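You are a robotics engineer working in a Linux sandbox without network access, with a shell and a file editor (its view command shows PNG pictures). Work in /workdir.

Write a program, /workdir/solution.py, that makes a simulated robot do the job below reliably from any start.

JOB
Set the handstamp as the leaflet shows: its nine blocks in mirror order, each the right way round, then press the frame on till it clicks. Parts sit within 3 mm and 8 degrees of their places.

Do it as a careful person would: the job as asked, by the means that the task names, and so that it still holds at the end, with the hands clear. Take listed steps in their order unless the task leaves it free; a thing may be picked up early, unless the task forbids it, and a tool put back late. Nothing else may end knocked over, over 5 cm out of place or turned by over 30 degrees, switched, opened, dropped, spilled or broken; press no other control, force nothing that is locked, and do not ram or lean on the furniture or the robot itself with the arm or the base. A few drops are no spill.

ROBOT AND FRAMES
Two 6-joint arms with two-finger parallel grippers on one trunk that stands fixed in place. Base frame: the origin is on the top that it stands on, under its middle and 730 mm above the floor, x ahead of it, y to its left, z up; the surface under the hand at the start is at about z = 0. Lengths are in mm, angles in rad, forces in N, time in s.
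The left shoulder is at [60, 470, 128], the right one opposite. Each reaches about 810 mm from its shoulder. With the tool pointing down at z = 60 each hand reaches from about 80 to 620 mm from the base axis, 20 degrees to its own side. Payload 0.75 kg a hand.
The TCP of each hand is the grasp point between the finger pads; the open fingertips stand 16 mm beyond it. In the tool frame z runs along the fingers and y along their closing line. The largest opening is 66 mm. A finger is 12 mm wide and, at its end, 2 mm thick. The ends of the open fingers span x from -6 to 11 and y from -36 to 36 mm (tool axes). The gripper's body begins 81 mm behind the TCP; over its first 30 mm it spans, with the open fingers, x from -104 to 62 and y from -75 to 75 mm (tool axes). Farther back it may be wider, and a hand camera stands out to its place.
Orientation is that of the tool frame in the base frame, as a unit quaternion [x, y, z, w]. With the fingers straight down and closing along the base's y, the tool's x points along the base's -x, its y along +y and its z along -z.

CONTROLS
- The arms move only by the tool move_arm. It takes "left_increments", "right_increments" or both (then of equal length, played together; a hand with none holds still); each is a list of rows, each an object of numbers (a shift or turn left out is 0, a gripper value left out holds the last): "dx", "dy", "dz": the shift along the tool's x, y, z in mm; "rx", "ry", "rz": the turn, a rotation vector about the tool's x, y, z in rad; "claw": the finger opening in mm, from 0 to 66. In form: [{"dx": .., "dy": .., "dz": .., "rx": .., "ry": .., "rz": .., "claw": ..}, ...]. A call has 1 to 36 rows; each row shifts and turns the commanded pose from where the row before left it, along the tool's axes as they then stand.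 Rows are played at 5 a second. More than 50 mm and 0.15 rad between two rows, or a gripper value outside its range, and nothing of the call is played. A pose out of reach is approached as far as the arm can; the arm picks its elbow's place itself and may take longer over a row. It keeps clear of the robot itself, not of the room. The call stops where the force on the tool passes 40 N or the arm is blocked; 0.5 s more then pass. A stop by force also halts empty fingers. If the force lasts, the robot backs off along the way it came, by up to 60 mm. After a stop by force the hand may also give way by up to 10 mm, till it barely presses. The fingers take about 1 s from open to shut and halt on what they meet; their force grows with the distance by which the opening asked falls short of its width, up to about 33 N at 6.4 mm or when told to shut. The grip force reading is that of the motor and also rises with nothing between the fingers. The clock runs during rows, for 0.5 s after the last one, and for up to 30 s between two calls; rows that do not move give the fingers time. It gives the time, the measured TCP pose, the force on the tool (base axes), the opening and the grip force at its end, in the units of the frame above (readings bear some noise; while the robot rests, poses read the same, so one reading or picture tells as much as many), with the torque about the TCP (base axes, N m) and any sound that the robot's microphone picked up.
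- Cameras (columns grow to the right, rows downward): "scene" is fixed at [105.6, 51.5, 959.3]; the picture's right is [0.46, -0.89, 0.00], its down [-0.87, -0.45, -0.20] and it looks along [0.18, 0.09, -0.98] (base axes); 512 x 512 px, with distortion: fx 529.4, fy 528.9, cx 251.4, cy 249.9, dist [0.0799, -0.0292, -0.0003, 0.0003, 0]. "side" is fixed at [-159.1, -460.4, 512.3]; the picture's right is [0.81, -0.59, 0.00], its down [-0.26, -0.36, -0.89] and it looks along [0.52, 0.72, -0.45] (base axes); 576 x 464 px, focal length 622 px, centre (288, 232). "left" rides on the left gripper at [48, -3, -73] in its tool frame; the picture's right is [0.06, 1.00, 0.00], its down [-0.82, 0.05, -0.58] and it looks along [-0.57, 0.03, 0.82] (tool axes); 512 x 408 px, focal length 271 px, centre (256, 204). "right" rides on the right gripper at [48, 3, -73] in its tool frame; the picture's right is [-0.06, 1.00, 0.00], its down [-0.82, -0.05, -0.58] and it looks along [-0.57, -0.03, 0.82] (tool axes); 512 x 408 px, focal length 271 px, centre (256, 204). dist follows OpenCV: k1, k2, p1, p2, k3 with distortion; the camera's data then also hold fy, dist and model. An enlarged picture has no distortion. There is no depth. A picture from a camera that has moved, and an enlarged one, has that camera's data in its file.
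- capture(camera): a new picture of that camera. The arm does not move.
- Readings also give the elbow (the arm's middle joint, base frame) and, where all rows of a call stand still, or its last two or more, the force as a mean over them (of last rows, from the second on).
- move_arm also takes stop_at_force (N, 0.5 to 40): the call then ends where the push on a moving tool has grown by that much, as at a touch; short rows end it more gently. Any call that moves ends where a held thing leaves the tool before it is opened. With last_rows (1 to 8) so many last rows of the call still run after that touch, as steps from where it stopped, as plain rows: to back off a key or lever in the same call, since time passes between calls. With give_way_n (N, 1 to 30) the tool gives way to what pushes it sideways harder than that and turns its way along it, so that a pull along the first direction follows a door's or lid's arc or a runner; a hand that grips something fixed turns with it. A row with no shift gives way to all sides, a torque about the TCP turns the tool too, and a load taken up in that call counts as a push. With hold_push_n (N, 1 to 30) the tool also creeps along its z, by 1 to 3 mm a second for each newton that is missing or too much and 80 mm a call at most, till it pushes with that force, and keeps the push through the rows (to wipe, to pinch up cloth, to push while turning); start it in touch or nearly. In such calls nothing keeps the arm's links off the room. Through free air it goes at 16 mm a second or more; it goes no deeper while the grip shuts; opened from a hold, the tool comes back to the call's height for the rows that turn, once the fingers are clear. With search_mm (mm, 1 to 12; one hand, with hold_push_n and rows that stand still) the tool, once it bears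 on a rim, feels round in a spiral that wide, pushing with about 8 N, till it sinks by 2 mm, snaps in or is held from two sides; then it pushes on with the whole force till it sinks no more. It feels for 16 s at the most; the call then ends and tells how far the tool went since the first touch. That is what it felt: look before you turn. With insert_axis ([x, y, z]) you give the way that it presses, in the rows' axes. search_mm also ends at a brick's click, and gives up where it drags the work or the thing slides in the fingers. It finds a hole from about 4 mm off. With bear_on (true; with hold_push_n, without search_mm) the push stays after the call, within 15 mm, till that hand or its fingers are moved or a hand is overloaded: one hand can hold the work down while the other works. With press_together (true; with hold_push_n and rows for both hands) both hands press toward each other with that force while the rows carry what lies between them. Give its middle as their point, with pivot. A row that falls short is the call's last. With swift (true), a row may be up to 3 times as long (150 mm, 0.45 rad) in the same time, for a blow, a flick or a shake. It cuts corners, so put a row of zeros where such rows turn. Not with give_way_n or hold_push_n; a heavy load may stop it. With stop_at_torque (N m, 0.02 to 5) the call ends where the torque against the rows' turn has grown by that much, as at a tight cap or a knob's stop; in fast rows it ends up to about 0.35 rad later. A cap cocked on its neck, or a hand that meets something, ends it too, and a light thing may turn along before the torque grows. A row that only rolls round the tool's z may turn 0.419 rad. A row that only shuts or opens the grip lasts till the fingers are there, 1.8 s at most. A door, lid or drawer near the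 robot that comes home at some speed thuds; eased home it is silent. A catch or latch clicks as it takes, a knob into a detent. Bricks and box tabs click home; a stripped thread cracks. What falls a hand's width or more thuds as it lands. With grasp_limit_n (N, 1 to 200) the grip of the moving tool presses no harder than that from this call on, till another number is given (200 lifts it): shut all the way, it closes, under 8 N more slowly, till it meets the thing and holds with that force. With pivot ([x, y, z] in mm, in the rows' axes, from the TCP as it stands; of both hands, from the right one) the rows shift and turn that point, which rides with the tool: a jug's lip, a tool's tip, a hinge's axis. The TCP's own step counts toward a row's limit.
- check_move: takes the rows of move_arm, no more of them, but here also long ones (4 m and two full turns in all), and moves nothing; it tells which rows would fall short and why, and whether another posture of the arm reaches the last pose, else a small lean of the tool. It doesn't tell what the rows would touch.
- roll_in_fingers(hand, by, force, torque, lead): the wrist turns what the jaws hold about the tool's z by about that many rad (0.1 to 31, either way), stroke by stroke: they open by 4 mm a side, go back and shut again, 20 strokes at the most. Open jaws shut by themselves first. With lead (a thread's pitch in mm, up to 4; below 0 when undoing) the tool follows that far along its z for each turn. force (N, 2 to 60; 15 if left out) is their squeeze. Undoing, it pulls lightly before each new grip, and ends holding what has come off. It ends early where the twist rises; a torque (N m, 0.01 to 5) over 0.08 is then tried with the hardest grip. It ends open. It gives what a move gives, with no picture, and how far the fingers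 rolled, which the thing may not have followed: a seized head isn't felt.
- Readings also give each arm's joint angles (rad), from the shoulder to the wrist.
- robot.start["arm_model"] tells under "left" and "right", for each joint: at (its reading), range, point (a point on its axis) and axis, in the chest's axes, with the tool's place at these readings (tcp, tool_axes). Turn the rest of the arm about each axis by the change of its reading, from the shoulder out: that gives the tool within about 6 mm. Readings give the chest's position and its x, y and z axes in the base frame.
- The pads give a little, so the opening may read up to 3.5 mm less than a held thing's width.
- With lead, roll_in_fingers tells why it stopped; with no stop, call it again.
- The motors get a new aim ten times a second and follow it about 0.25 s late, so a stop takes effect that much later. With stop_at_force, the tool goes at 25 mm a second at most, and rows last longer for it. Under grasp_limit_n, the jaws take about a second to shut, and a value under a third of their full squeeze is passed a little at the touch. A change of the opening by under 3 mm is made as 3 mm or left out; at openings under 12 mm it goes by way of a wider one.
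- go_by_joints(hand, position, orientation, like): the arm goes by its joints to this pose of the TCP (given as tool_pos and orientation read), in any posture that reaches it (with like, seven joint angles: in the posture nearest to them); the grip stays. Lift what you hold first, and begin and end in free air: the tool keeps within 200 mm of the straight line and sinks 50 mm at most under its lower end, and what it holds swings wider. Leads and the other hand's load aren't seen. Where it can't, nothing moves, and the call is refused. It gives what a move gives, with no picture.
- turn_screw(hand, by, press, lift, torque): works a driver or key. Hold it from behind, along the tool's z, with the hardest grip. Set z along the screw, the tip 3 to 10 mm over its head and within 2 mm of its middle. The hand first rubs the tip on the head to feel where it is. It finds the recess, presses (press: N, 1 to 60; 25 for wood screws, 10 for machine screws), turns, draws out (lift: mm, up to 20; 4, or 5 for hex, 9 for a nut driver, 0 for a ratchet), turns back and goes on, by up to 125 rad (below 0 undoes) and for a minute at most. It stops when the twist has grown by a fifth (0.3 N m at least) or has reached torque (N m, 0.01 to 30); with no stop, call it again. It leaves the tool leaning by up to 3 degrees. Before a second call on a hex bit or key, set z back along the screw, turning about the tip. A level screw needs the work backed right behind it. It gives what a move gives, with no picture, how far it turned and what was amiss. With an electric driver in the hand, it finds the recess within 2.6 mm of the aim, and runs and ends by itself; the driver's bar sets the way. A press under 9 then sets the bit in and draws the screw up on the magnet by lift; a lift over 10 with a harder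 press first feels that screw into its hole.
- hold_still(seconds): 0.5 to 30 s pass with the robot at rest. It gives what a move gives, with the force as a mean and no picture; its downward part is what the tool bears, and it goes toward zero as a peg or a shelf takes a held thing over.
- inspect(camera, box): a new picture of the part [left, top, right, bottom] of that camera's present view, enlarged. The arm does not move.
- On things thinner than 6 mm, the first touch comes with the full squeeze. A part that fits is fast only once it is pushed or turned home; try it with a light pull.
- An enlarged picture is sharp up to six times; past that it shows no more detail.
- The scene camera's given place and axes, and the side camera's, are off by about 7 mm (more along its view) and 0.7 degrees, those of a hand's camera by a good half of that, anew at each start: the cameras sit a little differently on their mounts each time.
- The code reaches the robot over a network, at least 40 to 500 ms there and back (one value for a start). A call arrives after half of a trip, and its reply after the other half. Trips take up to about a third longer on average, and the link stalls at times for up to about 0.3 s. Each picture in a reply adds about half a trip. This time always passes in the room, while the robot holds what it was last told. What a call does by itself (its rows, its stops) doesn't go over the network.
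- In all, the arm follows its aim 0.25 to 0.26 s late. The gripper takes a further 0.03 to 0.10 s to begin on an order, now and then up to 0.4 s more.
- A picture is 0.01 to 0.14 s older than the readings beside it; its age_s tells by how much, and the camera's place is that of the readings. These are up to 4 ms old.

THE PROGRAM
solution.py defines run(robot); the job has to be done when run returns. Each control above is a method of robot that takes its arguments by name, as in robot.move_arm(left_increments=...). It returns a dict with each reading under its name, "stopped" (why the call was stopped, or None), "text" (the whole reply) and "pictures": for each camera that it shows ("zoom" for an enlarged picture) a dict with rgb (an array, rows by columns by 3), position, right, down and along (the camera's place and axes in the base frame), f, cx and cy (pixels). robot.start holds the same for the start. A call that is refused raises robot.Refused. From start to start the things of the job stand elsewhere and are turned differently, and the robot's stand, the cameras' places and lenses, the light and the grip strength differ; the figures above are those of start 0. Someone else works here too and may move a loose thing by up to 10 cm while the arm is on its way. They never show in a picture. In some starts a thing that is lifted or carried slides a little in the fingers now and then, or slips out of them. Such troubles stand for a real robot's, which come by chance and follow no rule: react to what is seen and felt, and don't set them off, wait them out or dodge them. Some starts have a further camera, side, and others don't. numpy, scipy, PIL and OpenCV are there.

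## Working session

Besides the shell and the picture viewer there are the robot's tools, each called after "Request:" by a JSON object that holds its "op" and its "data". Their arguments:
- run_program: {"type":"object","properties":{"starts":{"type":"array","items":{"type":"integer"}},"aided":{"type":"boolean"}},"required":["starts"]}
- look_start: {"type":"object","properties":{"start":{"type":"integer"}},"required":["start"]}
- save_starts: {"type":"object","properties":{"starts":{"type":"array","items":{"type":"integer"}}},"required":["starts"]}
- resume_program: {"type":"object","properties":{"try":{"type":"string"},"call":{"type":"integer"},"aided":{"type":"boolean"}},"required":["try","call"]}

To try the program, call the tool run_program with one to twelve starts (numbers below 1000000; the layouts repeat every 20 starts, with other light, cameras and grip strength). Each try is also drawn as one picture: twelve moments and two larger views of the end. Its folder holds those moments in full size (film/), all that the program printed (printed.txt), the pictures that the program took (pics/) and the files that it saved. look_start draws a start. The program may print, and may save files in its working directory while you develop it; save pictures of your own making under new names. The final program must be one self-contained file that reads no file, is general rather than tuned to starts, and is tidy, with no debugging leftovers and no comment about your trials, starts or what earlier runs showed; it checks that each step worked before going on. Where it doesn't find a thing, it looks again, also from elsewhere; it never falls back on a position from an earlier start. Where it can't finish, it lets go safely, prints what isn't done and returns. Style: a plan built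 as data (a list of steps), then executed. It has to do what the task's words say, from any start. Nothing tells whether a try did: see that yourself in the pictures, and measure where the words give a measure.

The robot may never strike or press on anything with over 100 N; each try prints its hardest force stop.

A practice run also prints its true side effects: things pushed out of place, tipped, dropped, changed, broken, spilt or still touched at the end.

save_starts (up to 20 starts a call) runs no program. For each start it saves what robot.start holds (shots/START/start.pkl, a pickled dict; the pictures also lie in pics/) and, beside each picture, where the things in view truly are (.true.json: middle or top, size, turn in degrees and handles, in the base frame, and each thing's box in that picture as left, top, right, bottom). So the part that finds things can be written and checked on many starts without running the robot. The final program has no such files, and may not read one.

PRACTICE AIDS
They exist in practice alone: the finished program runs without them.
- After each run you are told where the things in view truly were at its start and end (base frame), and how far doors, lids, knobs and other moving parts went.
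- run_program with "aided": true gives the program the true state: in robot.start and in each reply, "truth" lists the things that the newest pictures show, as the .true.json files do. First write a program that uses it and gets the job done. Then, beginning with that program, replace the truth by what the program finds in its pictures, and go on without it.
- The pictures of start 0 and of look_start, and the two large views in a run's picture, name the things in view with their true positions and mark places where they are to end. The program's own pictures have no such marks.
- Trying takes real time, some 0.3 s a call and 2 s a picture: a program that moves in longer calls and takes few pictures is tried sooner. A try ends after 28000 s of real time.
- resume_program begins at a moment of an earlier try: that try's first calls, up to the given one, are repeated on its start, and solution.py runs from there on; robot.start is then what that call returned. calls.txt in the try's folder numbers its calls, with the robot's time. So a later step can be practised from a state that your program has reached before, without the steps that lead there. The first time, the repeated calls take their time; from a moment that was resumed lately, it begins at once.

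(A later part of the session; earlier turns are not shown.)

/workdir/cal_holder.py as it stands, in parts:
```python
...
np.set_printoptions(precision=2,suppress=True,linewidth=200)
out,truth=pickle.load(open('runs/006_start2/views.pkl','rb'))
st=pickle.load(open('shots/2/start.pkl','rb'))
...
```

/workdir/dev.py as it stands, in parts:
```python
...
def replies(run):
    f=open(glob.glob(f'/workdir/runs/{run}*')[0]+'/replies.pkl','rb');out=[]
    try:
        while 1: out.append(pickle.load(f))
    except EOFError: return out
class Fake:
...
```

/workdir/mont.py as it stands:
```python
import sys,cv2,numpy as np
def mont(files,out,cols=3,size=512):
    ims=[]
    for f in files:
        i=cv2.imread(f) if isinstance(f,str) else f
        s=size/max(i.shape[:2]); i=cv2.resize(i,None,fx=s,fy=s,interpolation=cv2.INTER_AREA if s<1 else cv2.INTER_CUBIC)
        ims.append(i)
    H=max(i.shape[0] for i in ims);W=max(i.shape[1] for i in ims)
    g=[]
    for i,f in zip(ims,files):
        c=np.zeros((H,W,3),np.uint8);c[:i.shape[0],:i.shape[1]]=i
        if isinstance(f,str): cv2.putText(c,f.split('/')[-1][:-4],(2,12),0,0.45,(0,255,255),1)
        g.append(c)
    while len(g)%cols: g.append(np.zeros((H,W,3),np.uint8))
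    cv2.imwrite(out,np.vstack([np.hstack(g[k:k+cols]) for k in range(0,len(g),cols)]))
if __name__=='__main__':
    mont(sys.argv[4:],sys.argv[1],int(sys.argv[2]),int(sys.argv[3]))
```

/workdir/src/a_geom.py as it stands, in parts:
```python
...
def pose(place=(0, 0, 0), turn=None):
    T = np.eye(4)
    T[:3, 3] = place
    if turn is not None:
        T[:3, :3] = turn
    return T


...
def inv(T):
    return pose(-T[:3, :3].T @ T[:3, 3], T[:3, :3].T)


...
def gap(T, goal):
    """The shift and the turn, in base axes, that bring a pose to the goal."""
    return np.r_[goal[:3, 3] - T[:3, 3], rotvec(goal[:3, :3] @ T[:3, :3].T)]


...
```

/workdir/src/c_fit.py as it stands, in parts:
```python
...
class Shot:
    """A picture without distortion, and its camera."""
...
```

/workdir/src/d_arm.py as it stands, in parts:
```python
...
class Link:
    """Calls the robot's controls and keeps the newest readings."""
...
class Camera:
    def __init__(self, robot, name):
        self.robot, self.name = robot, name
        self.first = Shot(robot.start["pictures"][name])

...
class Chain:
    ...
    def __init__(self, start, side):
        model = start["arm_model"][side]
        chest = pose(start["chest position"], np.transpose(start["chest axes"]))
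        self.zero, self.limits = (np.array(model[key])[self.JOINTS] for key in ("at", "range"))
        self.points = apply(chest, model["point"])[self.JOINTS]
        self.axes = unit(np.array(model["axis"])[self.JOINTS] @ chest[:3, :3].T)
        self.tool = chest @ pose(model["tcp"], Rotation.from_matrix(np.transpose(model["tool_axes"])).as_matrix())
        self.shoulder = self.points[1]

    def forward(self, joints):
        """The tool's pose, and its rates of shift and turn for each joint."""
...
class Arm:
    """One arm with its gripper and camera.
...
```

View /workdir/v/a.png

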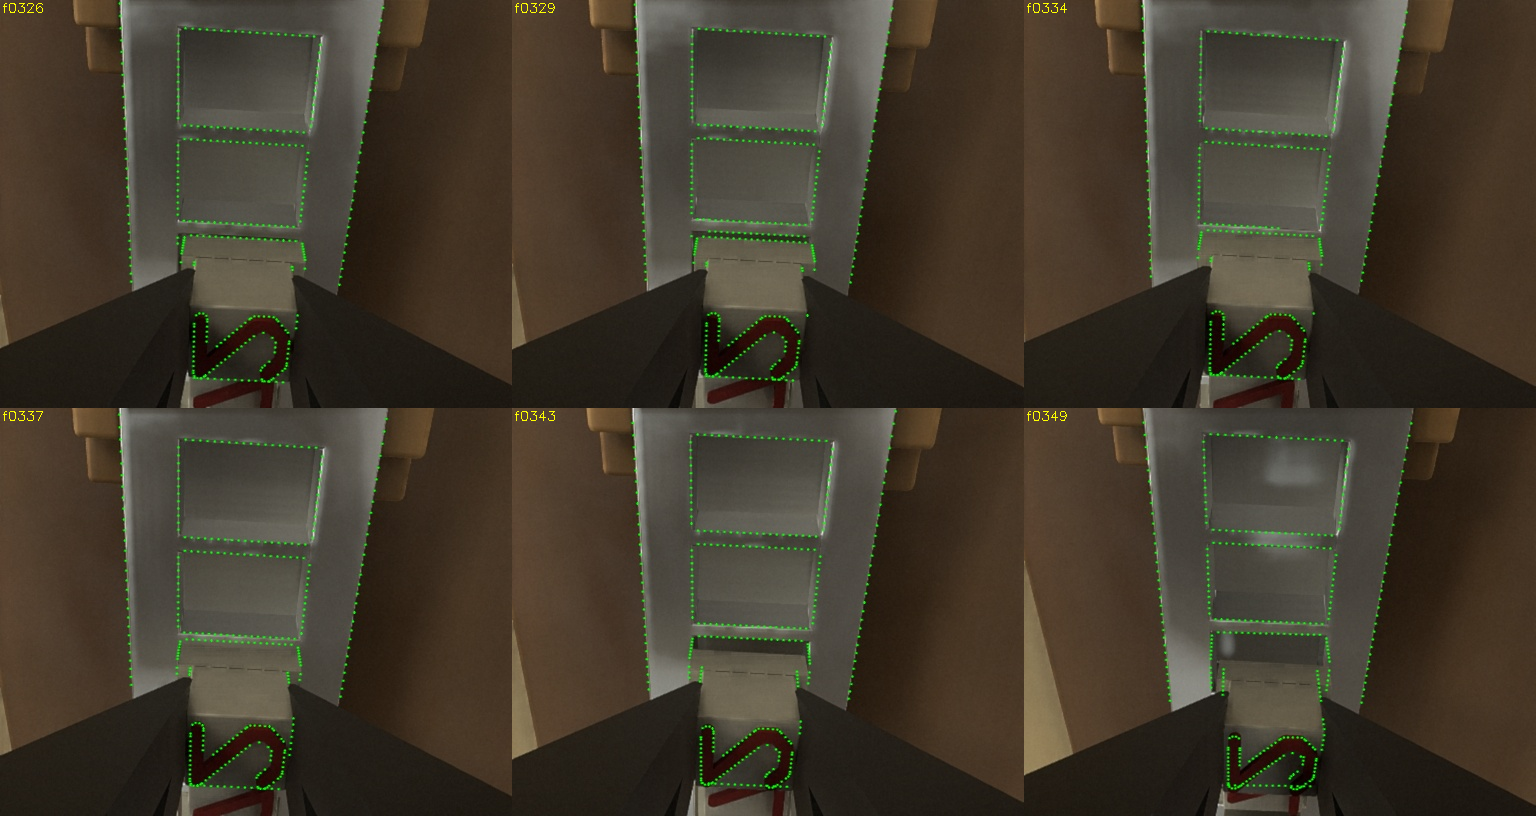

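```bash
cd /workdir && cat > t1.py <<'E'
from dev import *
R=replies('013');L=Link(Fake(R[0][2]));arms={s:Arm(L,s) for s in('left','right')}
for i in (43,85,113,187,205,243,285):
    L.readings=R[i][2];s='left' if 'left_increments' in R[i][1] else 'right';a=arms[s]
    sh=Shot(R[i+1][2]['pictures']['zoom'])
    print(i,s,gap(a.given.forward(a.joints)[0],a.tool_as_read)*[1,1,1,57,57,57],gap(a.tool_as_read,sh.pose@inv(a.given_mount))*[1,1,1,57,57,57])
p=R[44][2]['pictures']['zoom'];print({k:v for k,v in p.items() if k!='rgb'})
print({k:v for k,v in R[43][2].items() if k not in('text',)});print(R[43][2]['text'])
print(R[0][2]['arm_model']['left'])
V=pickle.load(open('runs/006_start2/views.pkl','rb'));print(type(V),[ (v[0] if isinstance(v,tuple) else v) for v in V][:60] if not isinstance(V,dict) else V.keys())
E
python3 t1.py 2>&1 | cut -c1-900
```

```text
43 left [-0.01  0.01  0.   -0.06  0.   -0.03] [ 0.43 -0.1  -0.09  0.07 -0.1  -0.02]
85 right [ 0.   -0.03  0.    0.07  0.03  0.01] [ 0.42  0.07  0.26 -0.05 -0.04 -0.01]
113 right [-0.   -0.02  0.    0.01 -0.03 -0.01] [ 0.43 -0.11  0.28 -0.03 -0.01  0.02]
187 left [-0.01 -0.02 -0.01 -0.03 -0.02  0.02] [ 0.97  0.9   0.42  0.1   0.01 -0.11]
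205 left [-0.02  0.03 -0.   -0.06 -0.06  0.02] [ 0.87  0.5  -0.3   0.13  0.11 -0.03]
243 right [-0.   -0.02 -0.    0.05 -0.03  0.02] [ 0.61  0.01  0.26 -0.01 -0.01 -0.02]
285 left [-0.01 -0.02  0.01  0.03  0.   -0.  ] [ 0.94  0.78 -0.07  0.03  0.04 -0.02]
{'position': array([251.7, 160.8, 130.9]), 'right': array([-0.12,  0.99, -0.02]), 'down': array([0.81, 0.11, 0.58]), 'along': array([ 0.58,  0.05, -0.81]), 'f': 917.9, 'cx': 240.7, 'cy': 390.5, 'age_s': 0.019}
{'stopped': None, 'clock': 81.5, 'left_tool_pos': [298.5, 165.1, 58.1], 'left_orientation': [-0.031, 0.999, -0.013, 0.003], 'left_ft_force': [-0.4, -0.5, 1.8], 'left_ft_torque': [0.1, 0.06, 0.0], 'left_grip_width': 25.9, 'left_finger_force': 0.1, 'left_joint angles': [0.901, 0.218, 0.0, 1.878, 0.012, 1.023, 0.958], 'left_elbow': [135.9, 374.0, 408.0], 'right_tool_pos': [306.5, -458.7, 243.3], 'right_orientation': [-0.003, 0.999, 0.025, 0.02], 'right_ft_force': [-0.5, 0.3, 0.0], 'right_ft_torque': [0.0, -0.04, 0.01], 'right_grip_width': 66.0, 'right_finger_force': 0.0, 'right_joint angles': [0.005, -0.396, 0.0, 1.918, 0.051, 1.581, -0.002], 'right_elbow': [-0.9, -469.9, 428.1], "left joints allow a turn about the tool's z of": [4.014, -2.094], 'chest position': [0.1, 0.1, 127.9], 'chest axes': [[1.0, 0.0, 0.0], [0.0, 1.0, 0.0], [0.0, 0.0, 1.0]], 'pictures': {}}
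clock: 81.5
left_tool_pos: [298.5, 165.1, 58.1]
left_orientation: [-0.031, 0.999, -0.013, 0.003]
left_ft_force: [-0.4, -0.5, 1.8]
left_ft_torque: [0.1, 0.06, 0.0]
left_grip_width: 25.9
left_finger_force: 0.1
left_joint angles: [0.901, 0.218, 0.0, 1.878, 0.012, 1.023, 0.958]
left_elbow: [135.9, 374.0, 408.0]
right_tool_pos: [306.5, -458.7, 243.3]
right_orientation: [-0.003, 0.999, 0.025, 0.02]
right_ft_force: [-0.5, 0.3, 0.0]
right_ft_torque: [0.0, -0.04, 0.01]
right_grip_width: 66.0
right_finger_force: 0.0
right_joint angles: [0.005, -0.396, 0.0, 1.918, 0.051, 1.581, -0.002]
right_elbow: [-0.9, -469.9, 428.1]
left joints allow a turn about the tool's z of: [4.014, -2.094]
chest position: [0.1, 0.1, 127.9]
chest axes: [[1.0, 0.0, 0.0], [0.0, 1.0, 0.0], [0.0, 0.0, 1.0]]
{'at': [0.95661, 0.63425, 0.0, 0.56688, 0.00017, 1.95564, 0.9547], 'range': [[-3.05433, 3.05433], [-1.81514, 1.22173], [0.0, 0.0], [0.03491, 3.10669], [-3.05433, 3.05433], [-1.8326, 2.19911], [-3.05433, 3.05433]], 'point': [[60.0, 470.0, -48.0], [60.0, 470.0, 0.0], [60.0, 470.0, 0.0], [190.1, 285.5, 206.4], [297.6, 133.1, 278.6], [351.3, 56.9, 314.8], [350.4, 58.2, 210.0]], 'axis': [[0.0, 0.0, -1.0], [0.8172, 0.5763, 0.0], [0.0, 0.0, 0.0], [0.8172, 0.5763, 0.0], [-0.5374, 0.762, -0.3612], [0.8173, 0.5763, -0.0002], [0.009, -0.0124, 0.9999]], 'slides': [False, False, False, False, False, False, False], 'tcp': [349.6, 59.4, 115.0], 'tool_axes': [[-1.0, 0.0011, 0.0082], [0.0012, 0.9999, 0.0124], [-0.0082, 0.0124, -0.9999]]}
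<class 'tuple'> [[('scene_h', {'stopped': None, 'text': '5.95 times; it has an f, cx and cy of its own', '5.95 times; it has an f, cx and cy of its own': '', 'pictures': {'zoom': {'position': array([  -2.6,   44.8, 1007.2]), 'right': array([ 0.05, -1.  ,  0.  ]), 'down': array([-0.97, -0.05, -0.23]), 'along': array([ 0.23,  0.01, -0.97]), 'f': 3760.8, 'cx': 2.8, 'cy': 255.2, 'age_s': 0.044, 'rgb': array([[[62, 45, 33],
        [64, 49, 36],
        [64, 50, 36],
        ...,
        [49, 38, 30],
        [50, 40, 31],
        [49, 39, 31]],

       [[64, 48, 36],
        [65, 50, 37],
        [65, 50, 37],
        ...,
        [49, 38, 30],
        [52, 42, 33],
        [51, 40, 32]],

       [[65, 51, 38],
        [65, 50, 37],
        [66, 50, 37],
        ...,
        [47, 37, 28],
        [50, 40, 31],
        [51, 40, 32]],

       ...,

       [[93, 76, 59],
        [91, 74, 56],
        [92, 75, 57],
        ...,
        [66, 51, 40],
        [66, 51, 39],
        [66, 51, 40]],

       [[89, 73, 57],
        [92, 75, 57],
        [92, 75, 57],
        ...,
        [64, 49, 39],
        [67, 51, 40],
        [68, 53, 41]],

       [[87, 69, 53],
        [90, 73, 54],
        [90, 74, 55],
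        ...,
        [65, 50, 40],
        [68, 53, 41],
        [70, 55, 42]]], shape=(512, 512, 3), dtype=uint8)}}}), ('scene_f', {'stopped': None, 'text': '5.96 times; it has an f, cx and cy of its own', '5.96 times; it has an f, cx and cy of its own': '', 'pictures': {'zoom': {'position': array([  -2.6,   44.8, 1007.2]), 'right': array([ 0.05, -1.  ,  0.  ]), 'down': array([-0.97, -0.05, -0.23]), 'along': array([ 0.23,  0.01, -0.97]), 'f': 3768.0, 'cx': -252.7, 'cy': 588.4, 'age_s': 0.016, 'rgb': array([[[129, 112,  83],
        [135, 116,  87],
        [130, 112,  82],
        ...,
        [141, 127,  96],
        [144, 129,  99],
        [145, 129, 100]],

       [[129, 113,  83],
        [131, 114,  85],
        [129, 111,  82],
        ...,
        [143, 127,  97],
        [144, 128,  98],
        [145, 129,  99]],

       [[126, 110,  80],
        [130, 113,  83],
        [129, 111,  82],
        ...,
        [144, 128,  97],
        [144, 128,  97],
        [144, 128,  98]],

       ...,

       [[ 75,  59,  43],
        [ 76,  58,  44],
        [ 76,  58,  44],
        ...,
        [ 79,  61,  46],
        [ 79,  61,  46],
        [ 79,  59,  46]],

       [[ 77,  59,  46],
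        [ 75,  57,  44],
        [ 73,  56,  42],
        ...,
        [ 80,  63,  49],
        [ 79,  61,  47],
        [ 78,  59,  46]],

       [[ 75,  57,  45],
        [ 74,  55,  43],
        [ 72,  55,  41],
        ...,
        [ 79,  61,  46],
        [ 78,  59,  44],
        [ 77,  59,  45]]], shape=(512, 512, 3), dtype=uint8)}}}), ('scene_h', {'stopped': None, 'text': '5.95 times; it has an f, cx and cy of its own', '5.95 times; it has an f, cx and cy of its own': '', 'pictures': {'zoom': {'position': array([  -2.6,   44.8, 1007.2]), 'right': array([ 0.05, -1.  ,  0.  ]), 'down': array([-0.97, -0.05, -0.23]), 'along': array([ 0.23,  0.01, -0.97]), 'f': 3760.8, 'cx': 389.1, 'cy': 273.2, 'age_s': 0.022, 'rgb': array([[[66, 50, 35],
        [70, 54, 40],
        [68, 53, 39],
        ...,
        [51, 38, 30],
        [52, 38, 30],
        [50, 38, 28]],

       [[68, 52, 38],
        [70, 53, 40],
        [69, 53, 39],
        ...,
        [50, 39, 31],
        [52, 41, 33],
        [52, 41, 33]],

       [[72, 55, 41],
        [71, 54, 40],
        [70, 53, 39],
        ...,
        [49, 37, 29],
        [51, 39, 31],
        [49, 38, 30]],

       ...,

       [[88, 75, 57],
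        [87, 72, 54],
        [89, 75, 57],
        ...,
        [71, 55, 41],
        [72, 56, 42],
        [71, 55, 41]],

       [[86, 74, 56],
        [87, 74, 57],
        [89, 77, 59],
        ...,
        [72, 56, 42],
        [72, 56, 42],
        [72, 55, 42]],

       [[87, 74, 57],
        [85, 72, 55],
        [88, 76, 59],
        ...,
        [72, 54, 41],
        [73, 56, 44],
        [72, 54, 42]]], shape=(512, 512, 3), dtype=uint8)}}}), ('scene_f', {'stopped': None, 'text': '5.96 times; it has an f, cx and cy of its own', '5.96 times; it has an f, cx and cy of its own': '', 'pictures': {'zoom': {'position': array([  -2.6,   44.8, 1007.2]), 'right': array([ 0.05, -1.  ,  0.  ]), 'down': array([-0.97, -0.05, -0.23]), 'along': array([ 0.23,  0.01, -0.97]), 'f': 3768.0, 'cx': 103.7, 'cy': 606.4, 'age_s': 0.017, 'rgb': array([[[ 90,  76,  55],
        [ 99,  85,  63],
        [ 99,  85,  63],
        ...,
        [125, 109,  84],
        [126, 110,  83],
        [124, 109,  82]],

       [[ 98,  84,  63],
        [ 98,  84,  62],
        [ 98,  84,  63],
        ...,
        [124, 108,  82],
        [125, 109,  83],
        [123, 108,  82]],

       [[ 95,  82,  61],
        [ 98,  83,  62],
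        [ 97,  83,  62],
        ...,
        [123, 109,  83],
        [124, 109,  82],
        [125, 109,  83]],

       ...,

       [[ 63,  50,  40],
        [ 63,  50,  39],
        [ 62,  48,  38],
        ...,
        [ 60,  45,  33],
        [ 59,  46,  34],
        [ 56,  43,  31]],

       [[ 62,  48,  38],
        [ 62,  49,  38],
        [ 60,  47,  37],
        ...,
        [ 58,  44,  32],
        [ 59,  46,  33],
        [ 57,  45,  32]],

       [[ 60,  46,  36],
        [ 61,  49,  37],
        [ 61,  48,  37],
        ...,
        [ 59,  44,  32],
        [ 59,  44,  33],
        [ 58,  44,  33]]], shape=(512, 512, 3), dtype=uint8)}}}), ('fing66', {'stopped': None, 'text': 'taken', 'taken': '', 'pictures': {'right': {'position': array([ 128.4, -247.2,  137.7]), 'right': array([-1.  ,  0.07, -0.02]), 'down': array([0.05, 0.81, 0.58]), 'along': array([ 0.05,  0.58, -0.81]), 'f': 270.7, 'cx': 256.0, 'cy': 204.0, 'age_s': 0.034, 'rgb': array([[[ 83,  65,  48],
        [ 83,  66,  49],
        [ 84,  67,  50],
        ...,
        [152, 136, 108],
        [153, 138, 110],
        [151, 136, 109]],

       [[ 83,  64,  48],
        [ 83,  65,  48],
        [ 84,  65,  49],
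        ...,
        [152, 136, 109],
        [152, 137, 109],
        [149, 135, 107]],

       [[ 81,  63,  46],
        [ 83,  64,  47],
        [ 83,  64,  49],
        ...,
        [149, 134, 107],
        [150, 135, 107],
        [151, 136, 108]],

       ...,

       [[ 31,  30,  28],
        [ 32,  31,  30],
        [ 32,  31,  30],
        ...,
        [ 23,  21,  19],
        [ 23,  21,  19],
        [ 21,  20,  17]],

       [[ 29,  29,  28],
        [ 30,  30,  29],
        [ 32,  32,  30],
        ...,
        [ 24,  22,  20],
        [ 23,  21,  19],
        [ 23,  22,  20]],

       [[ 30,  30,  29],
        [ 30,  30,  29],
        [ 32,  32,  31],
        ...,
        [ 24,  22,  20],
        [ 25,  22,  21],
        [ 23,  21,  19]]], shape=(408, 512, 3), dtype=uint8)}}}), ('fingz66', {'stopped': None, 'text': '2.13 times; it has an f, cx and cy of its own', '2.13 times; it has an f, cx and cy of its own': '', 'pictures': {'zoom': {'position': array([ 128.4, -247.2,  137.7]), 'right': array([-1.  ,  0.07, -0.02]), 'down': array([0.05, 0.81, 0.58]), 'along': array([ 0.05,  0.58, -0.81]), 'f': 577.5, 'cx': 256.0, 'cy': 234.9, 'age_s': 0.029, 'rgb': array([[[ 45,  35,  25],
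        [ 48,  37,  27],
        [ 49,  38,  28],
        ...,
        [116, 100,  77],
        [116, 102,  78],
        [117, 101,  79]],

       [[ 50,  39,  30],
        [ 51,  39,  30],
        [ 50,  40,  29],
        ...,
        [114, 100,  76],
        [116, 102,  78],
        [117, 102,  79]],

       [[ 52,  40,  30],
        [ 51,  39,  30],
        [ 51,  39,  30],
        ...,
        [115, 100,  76],
        [116, 101,  78],
        [115, 101,  78]],

       ...,

       [[ 38,  33,  29],
        [ 45,  38,  32],
        [ 54,  44,  35],
        ...,
        [127, 109,  81],
        [127, 110,  82],
        [127, 110,  82]],

       [[ 37,  32,  29],
        [ 46,  39,  32],
        [ 58,  47,  37],
        ...,
        [124, 107,  78],
        [125, 108,  80],
        [124, 107,  78]],

       [[ 40,  33,  30],
        [ 49,  40,  33],
        [ 61,  49,  38],
        ...,
        [124, 106,  78],
        [123, 105,  78],
        [122, 106,  78]]], shape=(408, 512, 3), dtype=uint8)}}}), ('fing50', {'stopped': None, 'text': 'taken', 'taken': '', 'pictures': {'right': {'position': array([ 128.5, -247.5,  137.5]), 'right': array([-1.  ,  0.06, -0.01]), 'down': array([0.04, 0.81, 0.58]), 'along': array([ 0.05,  0.58, -0.81]), 'f': 270.7, 'cx': 256.0, 'cy': 204.0, 'age_s': 0.037, 'rgb': array([[[ 88,  67,  50],
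        [ 88,  68,  51],
        [ 90,  69,  52],
        ...,
        [159, 142, 115],
        [159, 142, 115],
        [158, 142, 114]],

       [[ 88,  67,  50],
        [ 89,  69,  51],
        [ 90,  69,  52],
        ...,
        [160, 143, 115],
        [159, 142, 114],
        [158, 141, 113]],

       [[ 87,  67,  50],
        [ 89,  70,  52],
        [ 90,  71,  53],
        ...,
        [159, 143, 115],
        [158, 142, 114],
        [159, 142, 114]],

       ...,

       [[ 27,  26,  24],
        [ 27,  28,  25],
        [ 26,  27,  24],
        ...,
        [ 22,  21,  19],
        [ 24,  23,  20],
        [ 24,  22,  20]],

       [[ 28,  27,  25],
        [ 28,  29,  26],
        [ 28,  28,  26],
        ...,
        [ 22,  21,  18],
        [ 23,  22,  19],
        [ 23,  21,  19]],

       [[ 26,  27,  24],
        [ 26,  27,  24],
        [ 28,  28,  26],
        ...,
        [ 24,  22,  19],
        [ 22,  21,  19],
        [ 22,  20,  18]]], shape=(408, 512, 3), dtype=uint8)}}}), ('fingz50', {'stopped': None, 'text': '2.13 times; it has an f, cx and cy of its own', '2.13 times; it has an f, cx and cy of its own': '', 'pictures': {'zoom': {'position': array([ 128.5, -247.5,  137.4]), 'right': array([-1.  ,  0.06, -0.01]), 'down': array([0.04, 0.81, 0.58]), 'along': array([ 0.05,  0.58, -0.81]), 'f': 577.5, 'cx': 256.0, 'cy': 234.9, 'age_s': 0.043, 'rgb': array([[[ 42,  31,  21],
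        [ 47,  36,  26],
        [ 47,  37,  26],
        ...,
        [112,  98,  75],
        [111,  96,  74],
        [113,  99,  76]],

       [[ 46,  34,  25],
        [ 48,  37,  28],
        [ 48,  37,  27],
        ...,
        [112,  98,  75],
        [114,  99,  76],
        [113,  99,  76]],

       [[ 49,  36,  27],
        [ 49,  37,  28],
        [ 49,  36,  27],
        ...,
        [112,  99,  75],
        [113,  99,  77],
        [114, 100,  78]],

       ...,

       [[ 10,  11,   8],
        [ 10,  10,   8],
        [ 11,  10,   8],
        ...,
        [ 23,  20,  17],
        [ 21,  18,  16],
        [ 22,  19,  17]],

       [[ 11,  11,   9],
        [ 11,  11,   9],
        [ 10,  10,   7],
        ...,
        [ 22,  19,  16],
        [ 22,  19,  16],
        [ 23,  20,  17]],

       [[ 13,  12,  10],
        [ 11,  10,   8],
        [ 11,  11,   8],
        ...,
        [ 22,  19,  16],
        [ 22,  18,  16],
        [ 24,  19,  18]]], shape=(408, 512, 3), dtype=uint8)}}}), ('fing36', {'stopped': None, 'text': 'taken', 'taken': '', 'pictures': {'right': {'position': array([ 128.7, -247.6,  137.1]), 'right': array([-1.  ,  0.06, -0.01]), 'down': array([0.04, 0.81, 0.58]), 'along': array([ 0.05,  0.58, -0.81]), 'f': 270.7, 'cx': 256.0, 'cy': 204.0, 'age_s': 0.018, 'rgb': array([[[ 87,  68,  51],
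        [ 87,  66,  50],
        [ 86,  67,  50],
        ...,
        [152, 135, 108],
        [153, 136, 109],
        [152, 136, 109]],

       [[ 86,  68,  51],
        [ 86,  66,  49],
        [ 87,  67,  50],
        ...,
        [152, 136, 109],
        [154, 138, 111],
        [153, 138, 110]],

       [[ 86,  68,  51],
        [ 86,  67,  49],
        [ 86,  68,  49],
        ...,
        [152, 136, 108],
        [152, 136, 109],
        [151, 136, 109]],
< truncated lines 438-2500 >
        [152, 135, 102]],

       ...,

       [[ 34,  30,  28],
        [ 33,  31,  29],
        [ 35,  33,  29],
        ...,
        [ 17,  17,  16],
        [ 17,  17,  17],
        [ 19,  18,  18]],

       [[ 35,  32,  29],
        [ 34,  32,  29],
        [ 34,  32,  29],
        ...,
        [ 17,  15,  14],
        [ 16,  15,  15],
        [ 18,  17,  18]],

       [[ 36,  34,  29],
        [ 35,  33,  29],
        [ 33,  31,  27],
        ...,
        [ 17,  15,  15],
        [ 16,  15,  15],
        [ 16,  17,  16]]], shape=(408, 512, 3), dtype=uint8)}}}), ('f', {'stopped': None, 'text': 'taken', 'taken': '', 'pictures': {'right': {'position': array([214.8, -29.2, 168.8]), 'right': array([ 0.38,  0.93, -0.02]), 'down': array([ 0.77, -0.3 ,  0.57]), 'along': array([ 0.52, -0.23, -0.82]), 'f': 270.7, 'cx': 256.0, 'cy': 204.0, 'age_s': 0.021, 'rgb': array([[[84, 64, 47],
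        [85, 65, 48],
        [85, 64, 47],
        ...,
        [79, 63, 47],
        [79, 62, 47],
        [79, 61, 46]],

       [[86, 65, 47],
        [87, 66, 49],
        [86, 66, 49],
        ...,
        [77, 60, 46],
        [77, 60, 46],
        [75, 58, 44]],

       [[87, 66, 48],
        [88, 66, 49],
        [86, 65, 48],
        ...,
        [77, 59, 45],
        [76, 59, 45],
        [73, 56, 42]],

       ...,

       [[30, 29, 29],
        [30, 29, 29],
        [30, 29, 28],
        ...,
        [26, 23, 21],
        [27, 25, 22],
        [27, 25, 21]],

       [[30, 29, 29],
        [30, 29, 28],
        [30, 30, 29],
        ...,
        [27, 24, 22],
        [27, 25, 23],
        [27, 25, 22]],

       [[31, 30, 29],
        [31, 29, 29],
        [30, 30, 28],
        ...,
        [28, 26, 24],
        [27, 26, 24],
        [26, 25, 22]]], shape=(408, 512, 3), dtype=uint8)}}}), ('fz', {'stopped': None, 'text': '2.13 times; it has an f, cx and cy of its own', '2.13 times; it has an f, cx and cy of its own': '', 'pictures': {'zoom': {'position': array([214.8, -29.3, 168.9]), 'right': array([ 0.38,  0.93, -0.02]), 'down': array([ 0.77, -0.3 ,  0.57]), 'along': array([ 0.52, -0.23, -0.82]), 'f': 577.5, 'cx': 256.0, 'cy': 405.6, 'age_s': 0.04, 'rgb': array([[[ 75,  61,  48],
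        [ 75,  61,  48],
        [ 74,  60,  48],
        ...,
        [182, 182, 179],
        [180, 181, 178],
        [178, 178, 175]],

       [[ 75,  59,  47],
        [ 75,  60,  48],
        [ 75,  60,  48],
        ...,
        [181, 181, 178],
        [179, 178, 176],
        [178, 178, 175]],

       [[ 75,  60,  47],
        [ 75,  61,  47],
        [ 76,  61,  48],
        ...,
        [177, 178, 175],
        [177, 179, 175],
        [177, 178, 175]],

       ...,

       [[ 18,  18,  17],
        [ 19,  19,  18],
        [ 21,  19,  20],
        ...,
        [ 22,  22,  22],
        [ 23,  23,  25],
        [ 23,  23,  24]],

       [[ 20,  19,  18],
        [ 20,  20,  19],
        [ 21,  19,  19],
        ...,
        [ 23,  22,  24],
        [ 23,  23,  25],
        [ 22,  22,  24]],

       [[ 18,  16,  16],
        [ 19,  17,  16],
        [ 21,  20,  18],
        ...,
        [ 24,  23,  24],
        [ 24,  23,  25],
        [ 23,  23,  24]]], shape=(408, 512, 3), dtype=uint8)}}}), ('f', {'stopped': None, 'text': 'taken', 'taken': '', 'pictures': {'right': {'position': array([259.2, -48. , 177. ]), 'right': array([ 0.37,  0.93, -0.  ]), 'down': array([ 0.76, -0.3 ,  0.57]), 'along': array([ 0.53, -0.21, -0.82]), 'f': 270.7, 'cx': 256.0, 'cy': 204.0, 'age_s': 0.016, 'rgb': array([[[ 76,  73,  65],
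        [ 98,  95,  85],
        [110, 106,  96],
        ...,
        [ 76,  58,  44],
        [ 75,  57,  43],
        [ 75,  58,  42]],

       [[ 94,  90,  82],
        [101,  98,  88],
        [105, 101,  92],
        ...,
        [ 77,  59,  45],
        [ 76,  58,  44],
        [ 77,  59,  44]],

       [[106, 101,  92],
        [106, 102,  93],
        [106, 101,  92],
        ...,
        [ 77,  59,  45],
        [ 77,  59,  45],
        [ 78,  60,  46]],

       ...,

       [[ 29,  29,  28],
        [ 28,  27,  26],
        [ 30,  29,  28],
        ...,
        [ 27,  26,  24],
        [ 26,  25,  23],
        [ 26,  25,  22]],

       [[ 31,  30,  28],
        [ 30,  29,  28],
        [ 30,  28,  28],
        ...,
        [ 26,  25,  22],
        [ 25,  24,  22],
        [ 27,  26,  24]],

       [[ 30,  30,  28],
        [ 30,  30,  28],
        [ 30,  29,  28],
        ...,
        [ 26,  26,  23],
        [ 24,  23,  22],
        [ 26,  25,  24]]], shape=(408, 512, 3), dtype=uint8)}}}), ('fz', {'stopped': None, 'text': '2.13 times; it has an f, cx and cy of its own', '2.13 times; it has an f, cx and cy of its own': '', 'pictures': {'zoom': {'position': array([259.2, -48. , 177.1]), 'right': array([ 0.37,  0.93, -0.  ]), 'down': array([ 0.76, -0.3 ,  0.57]), 'along': array([ 0.53, -0.21, -0.82]), 'f': 577.5, 'cx': 256.0, 'cy': 405.6, 'age_s': 0.034, 'rgb': array([[[126, 100,  78],
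        [125,  99,  77],
        [123,  97,  75],
        ...,
        [101,  81,  66],
        [101,  81,  65],
        [100,  80,  65]],

       [[126,  99,  77],
        [125,  98,  76],
        [123,  97,  74],
        ...,
        [102,  82,  66],
        [100,  80,  64],
        [100,  79,  64]],

       [[126,  99,  76],
        [125,  98,  75],
        [123,  96,  74],
        ...,
        [100,  80,  64],
        [100,  80,  64],
        [102,  82,  66]],

       ...,

       [[ 34,  33,  30],
        [ 34,  33,  30],
        [ 34,  33,  30],
        ...,
        [ 35,  35,  36],
        [ 35,  35,  36],
        [ 37,  36,  37]],

       [[ 35,  33,  31],
        [ 35,  33,  30],
        [ 33,  32,  29],
        ...,
        [ 36,  36,  37],
        [ 35,  35,  36],
        [ 38,  38,  38]],

       [[ 38,  38,  34],
        [ 37,  37,  33],
        [ 35,  35,  31],
        ...,
        [ 34,  35,  37],
        [ 35,  36,  37],
        [ 35,  35,  36]]], shape=(408, 512, 3), dtype=uint8)}}}), ('f', {'stopped': None, 'text': 'taken', 'taken': '', 'pictures': {'right': {'position': array([334.5, -73.1, 183. ]), 'right': array([0.37, 0.93, 0.01]), 'down': array([ 0.76, -0.31,  0.57]), 'along': array([ 0.53, -0.2 , -0.82]), 'f': 270.7, 'cx': 256.0, 'cy': 204.0, 'age_s': 0.037, 'rgb': array([[[ 76,  58,  43],
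        [ 75,  57,  43],
        [ 75,  57,  43],
        ...,
        [170, 167, 154],
        [170, 165, 153],
        [170, 165, 153]],

       [[ 75,  57,  43],
        [ 73,  55,  41],
        [ 73,  56,  41],
        ...,
        [170, 166, 153],
        [170, 165, 154],
        [170, 166, 155]],

       [[ 75,  57,  42],
        [ 74,  56,  42],
        [ 74,  57,  42],
        ...,
        [169, 166, 153],
        [170, 165, 154],
        [171, 166, 154]],

       ...,

       [[ 32,  31,  31],
        [ 32,  31,  30],
        [ 30,  29,  28],
        ...,
        [ 24,  24,  22],
        [ 24,  23,  20],
        [ 23,  23,  21]],

       [[ 31,  31,  31],
        [ 30,  30,  30],
        [ 29,  29,  28],
        ...,
        [ 24,  23,  21],
        [ 24,  23,  21],
        [ 25,  23,  22]],

       [[ 30,  29,  27],
        [ 30,  29,  28],
        [ 30,  28,  28],
        ...,
        [ 24,  24,  23],
        [ 26,  24,  23],
        [ 24,  23,  22]]], shape=(408, 512, 3), dtype=uint8)}}}), ('fz', {'stopped': None, 'text': '2.13 times; it has an f, cx and cy of its own', '2.13 times; it has an f, cx and cy of its own': '', 'pictures': {'zoom': {'position': array([334.6, -73.1, 183.1]), 'right': array([0.37, 0.93, 0.01]), 'down': array([ 0.76, -0.31,  0.57]), 'along': array([ 0.53, -0.2 , -0.82]), 'f': 577.5, 'cx': 256.0, 'cy': 405.6, 'age_s': 0.042, 'rgb': array([[[ 80,  63,  51],
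        [ 82,  66,  53],
        [ 82,  67,  53],
        ...,
        [160, 156, 143],
        [161, 157, 145],
        [164, 160, 147]],

       [[ 80,  63,  50],
        [ 82,  65,  52],
        [ 83,  66,  53],
        ...,
        [164, 159, 147],
        [163, 158, 147],
        [164, 160, 149]],

       [[ 80,  64,  50],
        [ 82,  65,  52],
        [ 82,  65,  51],
        ...,
        [165, 161, 150],
        [162, 157, 149],
        [157, 153, 147]],

       ...,

       [[ 34,  33,  30],
        [ 33,  33,  30],
        [ 33,  32,  30],
        ...,
        [ 28,  28,  29],
        [ 26,  27,  28],
        [ 25,  26,  27]],

       [[ 33,  33,  30],
        [ 33,  33,  29],
        [ 32,  32,  29],
        ...,
        [ 28,  28,  30],
        [ 27,  28,  29],
        [ 26,  28,  28]],

       [[ 33,  32,  31],
        [ 33,  33,  30],
        [ 32,  31,  29],
        ...,
        [ 28,  29,  29],
        [ 28,  28,  29],
        [ 27,  28,  29]]], shape=(408, 512, 3), dtype=uint8)}}}), ('f', {'stopped': None, 'text': 'taken', 'taken': '', 'pictures': {'right': {'position': array([396.4, -45.8, 176.7]), 'right': array([ 0.79, -0.61, -0.01]), 'down': array([-0.49, -0.65,  0.58]), 'along': array([-0.36, -0.46, -0.81]), 'f': 270.7, 'cx': 256.0, 'cy': 204.0, 'age_s': 0.046, 'rgb': array([[[ 79,  63,  52],
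        [ 79,  64,  52],
        [ 78,  64,  52],
        ...,
        [186, 185, 180],
        [185, 185, 179],
        [184, 185, 178]],

       [[ 78,  63,  51],
        [ 79,  64,  52],
        [ 77,  63,  50],
        ...,
        [187, 186, 180],
        [187, 187, 181],
        [186, 185, 180]],

       [[ 79,  63,  51],
        [ 79,  63,  52],
        [ 79,  64,  51],
        ...,
        [187, 187, 181],
        [188, 188, 182],
        [188, 187, 181]],

       ...,

       [[ 20,  20,  18],
        [ 20,  19,  18],
        [ 21,  21,  18],
        ...,
        [ 52,  53,  53],
        [ 50,  52,  53],
        [ 49,  51,  52]],

       [[ 21,  21,  19],
        [ 21,  21,  19],
        [ 21,  20,  17],
        ...,
        [ 53,  54,  54],
        [ 51,  52,  53],
        [ 50,  52,  52]],

       [[ 21,  20,  20],
        [ 22,  21,  19],
        [ 22,  21,  18],
        ...,
        [ 52,  54,  54],
        [ 52,  54,  54],
        [ 50,  52,  52]]], shape=(408, 512, 3), dtype=uint8)}}}), ('fz', {'stopped': None, 'text': '2.13 times; it has an f, cx and cy of its own', '2.13 times; it has an f, cx and cy of its own': '', 'pictures': {'zoom': {'position': array([396.4, -45.9, 176.6]), 'right': array([ 0.79, -0.61, -0.01]), 'down': array([-0.49, -0.65,  0.58]), 'along': array([-0.36, -0.46, -0.81]), 'f': 577.5, 'cx': 256.0, 'cy': 405.6, 'age_s': 0.018, 'rgb': array([[[ 22,  14,   9],
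        [ 26,  20,  12],
        [ 30,  23,  15],
        ...,
        [118, 103,  77],
        [119, 104,  78],
        [117, 103,  76]],

       [[ 22,  15,  10],
        [ 27,  20,  13],
        [ 30,  23,  15],
        ...,
        [118, 103,  78],
        [119, 104,  78],
        [118, 103,  77]],

       [[ 24,  17,  13],
        [ 28,  21,  16],
        [ 30,  23,  16],
        ...,
        [118, 104,  78],
        [119, 104,  78],
        [120, 104,  78]],

       ...,

       [[ 29,  26,  25],
        [ 27,  25,  22],
        [ 26,  25,  22],
        ...,
        [ 16,  16,  16],
        [ 15,  15,  15],
        [ 16,  16,  15]],

       [[ 27,  25,  23],
        [ 26,  24,  22],
        [ 27,  25,  22],
        ...,
        [ 18,  18,  17],
        [ 17,  16,  16],
        [ 17,  17,  17]],

       [[ 27,  26,  23],
        [ 27,  26,  23],
        [ 27,  25,  22],
        ...,
        [ 18,  18,  19],
        [ 17,  18,  17],
        [ 17,  17,  16]]], shape=(408, 512, 3), dtype=uint8)}}}), ('f', {'stopped': None, 'text': 'taken', 'taken': '', 'pictures': {'right': {'position': array([ 323.8, -151.9,  173.6]), 'right': array([ 0.79, -0.61, -0.01]), 'down': array([-0.48, -0.64,  0.59]), 'along': array([-0.37, -0.46, -0.81]), 'f': 270.7, 'cx': 256.0, 'cy': 204.0, 'age_s': 0.013, 'rgb': array([[[ 73,  60,  48],
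        [ 73,  59,  47],
        [ 75,  61,  50],
        ...,
        [145, 128,  97],
        [145, 128,  98],
        [144, 128,  96]],

       [[ 75,  61,  50],
        [ 76,  61,  50],
        [ 76,  61,  50],
        ...,
        [145, 128,  97],
        [144, 127,  96],
        [146, 128,  98]],

       [[ 76,  61,  51],
        [ 77,  62,  51],
        [ 75,  60,  48],
        ...,
        [144, 127,  96],
        [143, 126,  96],
        [144, 126,  96]],

       ...,

       [[ 19,  19,  16],
        [ 20,  19,  17],
        [ 22,  21,  20],
        ...,
        [ 51,  52,  53],
        [ 51,  52,  53],
        [ 50,  51,  52]],

       [[ 21,  20,  18],
        [ 20,  20,  18],
        [ 20,  20,  18],
        ...,
        [ 51,  53,  53],
        [ 52,  53,  54],
        [ 51,  52,  53]],

       [[ 21,  21,  19],
        [ 20,  19,  19],
        [ 19,  19,  17],
        ...,
        [ 51,  52,  54],
        [ 51,  53,  54],
        [ 51,  51,  53]]], shape=(408, 512, 3), dtype=uint8)}}}), ('fz', {'stopped': None, 'text': '2.13 times; it has an f, cx and cy of its own', '2.13 times; it has an f, cx and cy of its own': '', 'pictures': {'zoom': {'position': array([ 323.8, -152. ,  173.6]), 'right': array([ 0.79, -0.61, -0.01]), 'down': array([-0.48, -0.64,  0.59]), 'along': array([-0.37, -0.46, -0.81]), 'f': 577.5, 'cx': 256.0, 'cy': 405.6, 'age_s': 0.031, 'rgb': array([[[92, 75, 61],
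        [92, 74, 61],
        [90, 73, 59],
        ...,
        [69, 52, 37],
        [70, 53, 38],
        [71, 55, 38]],

       [[89, 74, 61],
        [90, 73, 60],
        [89, 72, 58],
        ...,
        [71, 54, 38],
        [71, 54, 39],
        [69, 53, 38]],

       [[89, 72, 60],
        [90, 72, 59],
        [90, 72, 59],
        ...,
        [71, 53, 38],
        [71, 53, 37],
        [68, 52, 36]],

       ...,

       [[29, 26, 22],
        [27, 25, 22],
        [27, 24, 21],
        ...,
        [16, 15, 14],
        [15, 15, 14],
        [15, 16, 14]],

       [[27, 25, 21],
        [27, 25, 22],
        [28, 25, 22],
        ...,
        [17, 15, 15],
        [16, 16, 15],
        [17, 17, 15]],

       [[25, 22, 19],
        [26, 23, 20],
        [28, 25, 22],
        ...,
        [18, 17, 16],
        [16, 16, 15],
        [19, 19, 18]]], shape=(408, 512, 3), dtype=uint8)}}})], {'letter m block': {'name': 'letter m block', 'centre': [282.0, 252.0, 23.0], 'size': [12.0, 19.0, 26.0], 'yaw': -74.0, 'tilt': 0, 'foot_top_z': [10.0, 37.0]}, 'letter i block': {'name': 'letter i block', 'centre': [257.0, -76.0, 23.0], 'size': [12.0, 19.0, 26.0], 'yaw': -5.0, 'tilt': 0, 'foot_top_z': [10.0, 37.0]}, 'letter n block': {'name': 'letter n block', 'centre': [210.0, -134.0, 23.0], 'size': [12.0, 19.0, 26.0], 'yaw': 164.0, 'tilt': 0, 'foot_top_z': [10.0, 37.0]}, 'letter t block': {'name': 'letter t block', 'centre': [205.0, 245.0, 23.0], 'size': [12.0, 19.0, 26.0], 'yaw': -99.0, 'tilt': 0, 'foot_top_z': [10.0, 37.0]}, 'figure four block': {'name': 'figure four block', 'centre': [270.0, -165.0, 23.0], 'size': [12.0, 19.0, 26.0], 'yaw': -79.0, 'tilt': 0, 'foot_top_z': [10.0, 37.0]}, 'figure seven block': {'name': 'f
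```

```bash
cd /workdir && cat > t1.py <<'E'
from dev import *
V=pickle.load(open('runs/006_start2/views.pkl','rb'))[0]
ims=[np.clip(r['pictures']['zoom']['rgb'][...,::-1]*1.8,0,255).astype(np.uint8) for t,r in V if t=='fz']
print(len(ims));mont(ims[:6],'v/a.png',3,512)
E
python3 t1.py 2>&1 | cut -c1-300 | head
```

```text
8
```

View /workdir/v/a.png

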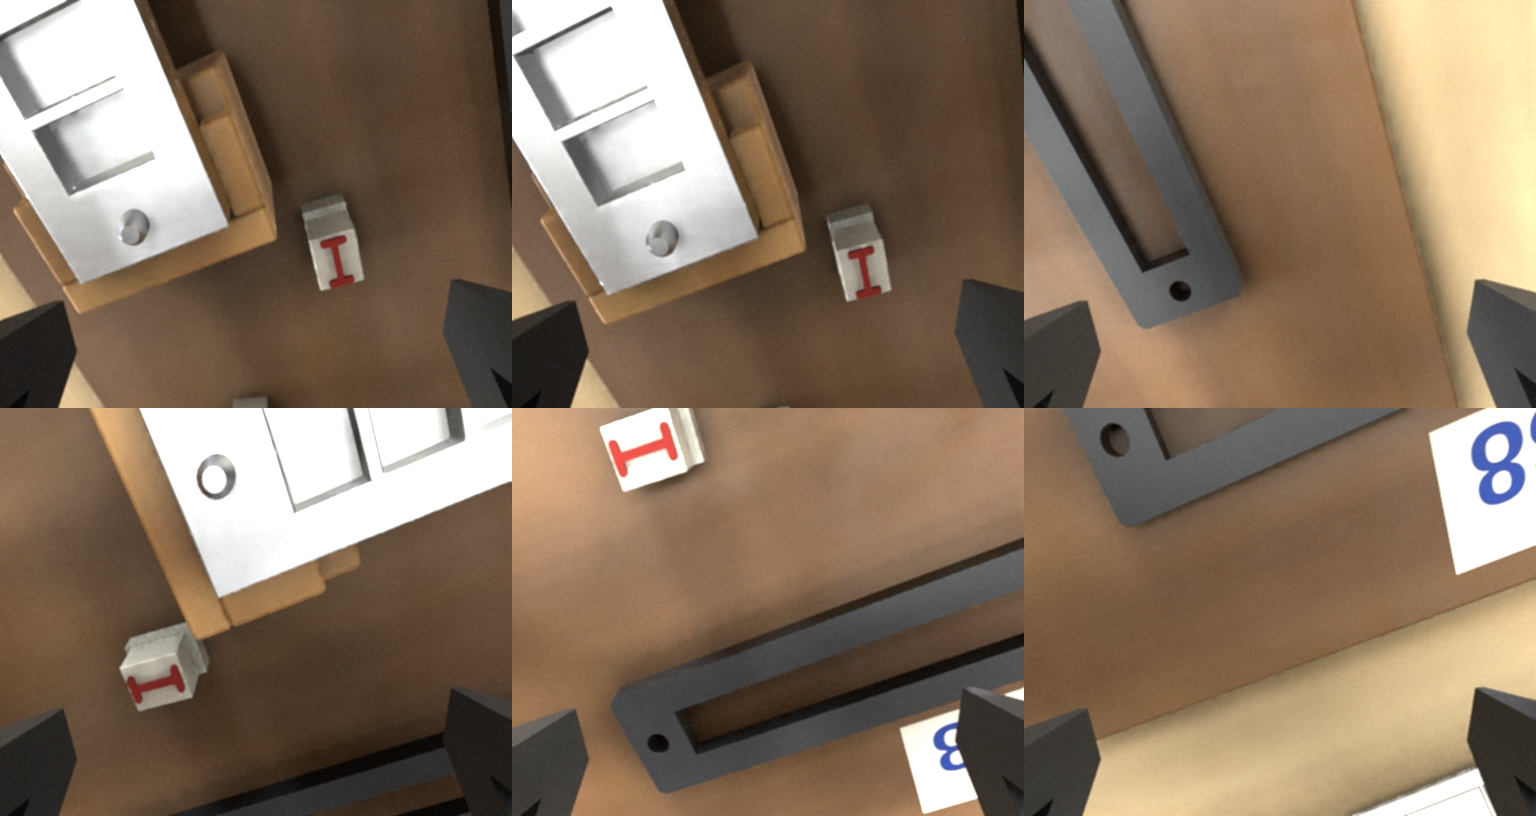

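```bash
cd /workdir && cat > t1.py <<'E'
from dev import *
for s in range(20):
    T=json.load(open(glob.glob(f'shots/{s}/**/*scene*.true.json',recursive=True)[0]))
    T=T if isinstance(T,list) else T.get('things',T)
    T={t['name']:t for t in T} if isinstance(T,list) else T
    if s==0: print(list(T)); print({k:v for k,v in T.items() if 'frame' in k})
    f=[v for k,v in T.items() if 'frame' in k][0];h=[v for k,v in T.items() if 'holder' in k][0]
    print(s,f['centre'][:2],f['yaw'],h['centre'][:2],h['yaw'],end=' | ')
E
python3 t1.py 2>&1 | cut -c1-1500 | head
```

```text
['letter m block', 'letter i block', 'letter n block', 'letter t block', 'figure four block', 'figure seven block', 'figure two block', 'figure three block', 'figure eight block', 'retaining frame', 'letter k block', 'figure six block', 'type holder', 'letter a block', 'type board', 'handstamp leaflet']
{'retaining frame': {'name': 'retaining frame', 'centre': [420.0, 35.0, 15.0], 'size': [178.0, 36.0, 9.0], 'yaw': -114.0, 'tilt': 0, 'foot_top_z': [10.0, 19.0], 'box': [297, 162, 374, 248]}}
0 [420.0, 35.0] -114.0 [270.0, 90.0] -90.0 | 1 [397.0, -133.0] 94.0 [270.0, -60.0] -90.0 | 2 [328.0, -31.0] 90.0 [220.0, 40.0] -90.0 | 3 [344.0, -84.0] -101.0 [220.0, -10.0] -90.0 | 4 [302.0, 24.0] -68.0 [170.0, -10.0] -90.0 | 5 [328.0, -42.0] 89.0 [220.0, 40.0] -90.0 | 6 [407.0, -120.0] 65.0 [270.0, -60.0] -90.0 | 7 [336.0, -19.0] -45.0 [220.0, -10.0] -90.0 | 8 [388.0, -74.0] -30.0 [270.0, -60.0] -90.0 | 9 [378.0, 15.0] -77.0 [220.0, -10.0] -90.0 | 10 [358.0, 3.0] -114.0 [220.0, -60.0] -90.0 | 11 [381.0, 9.0] -102.0 [220.0, -10.0] -90.0 | 12 [309.0, -25.0] 105.0 [220.0, -60.0] -90.0 | 13 [411.0, -79.0] 97.0 [270.0, -110.0] -90.0 | 14 [379.0, 63.0] 74.0 [220.0, -10.0] -90.0 | 15 [365.0, -44.0] 59.0 [220.0, -10.0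] -90.0 | 16 [409.0, -68.0] 85.0 [270.0, -10.0] -90.0 | 17 [416.0, 2.0] 89.0 [270.0, -60.0] -90.0 | 18 [360.0, 10.0] -100.0 [220.0, -10.0] -90.0 | 19 [260.0, -10.0] -90.0 [170.0, -10.0] -90.0 | 
```

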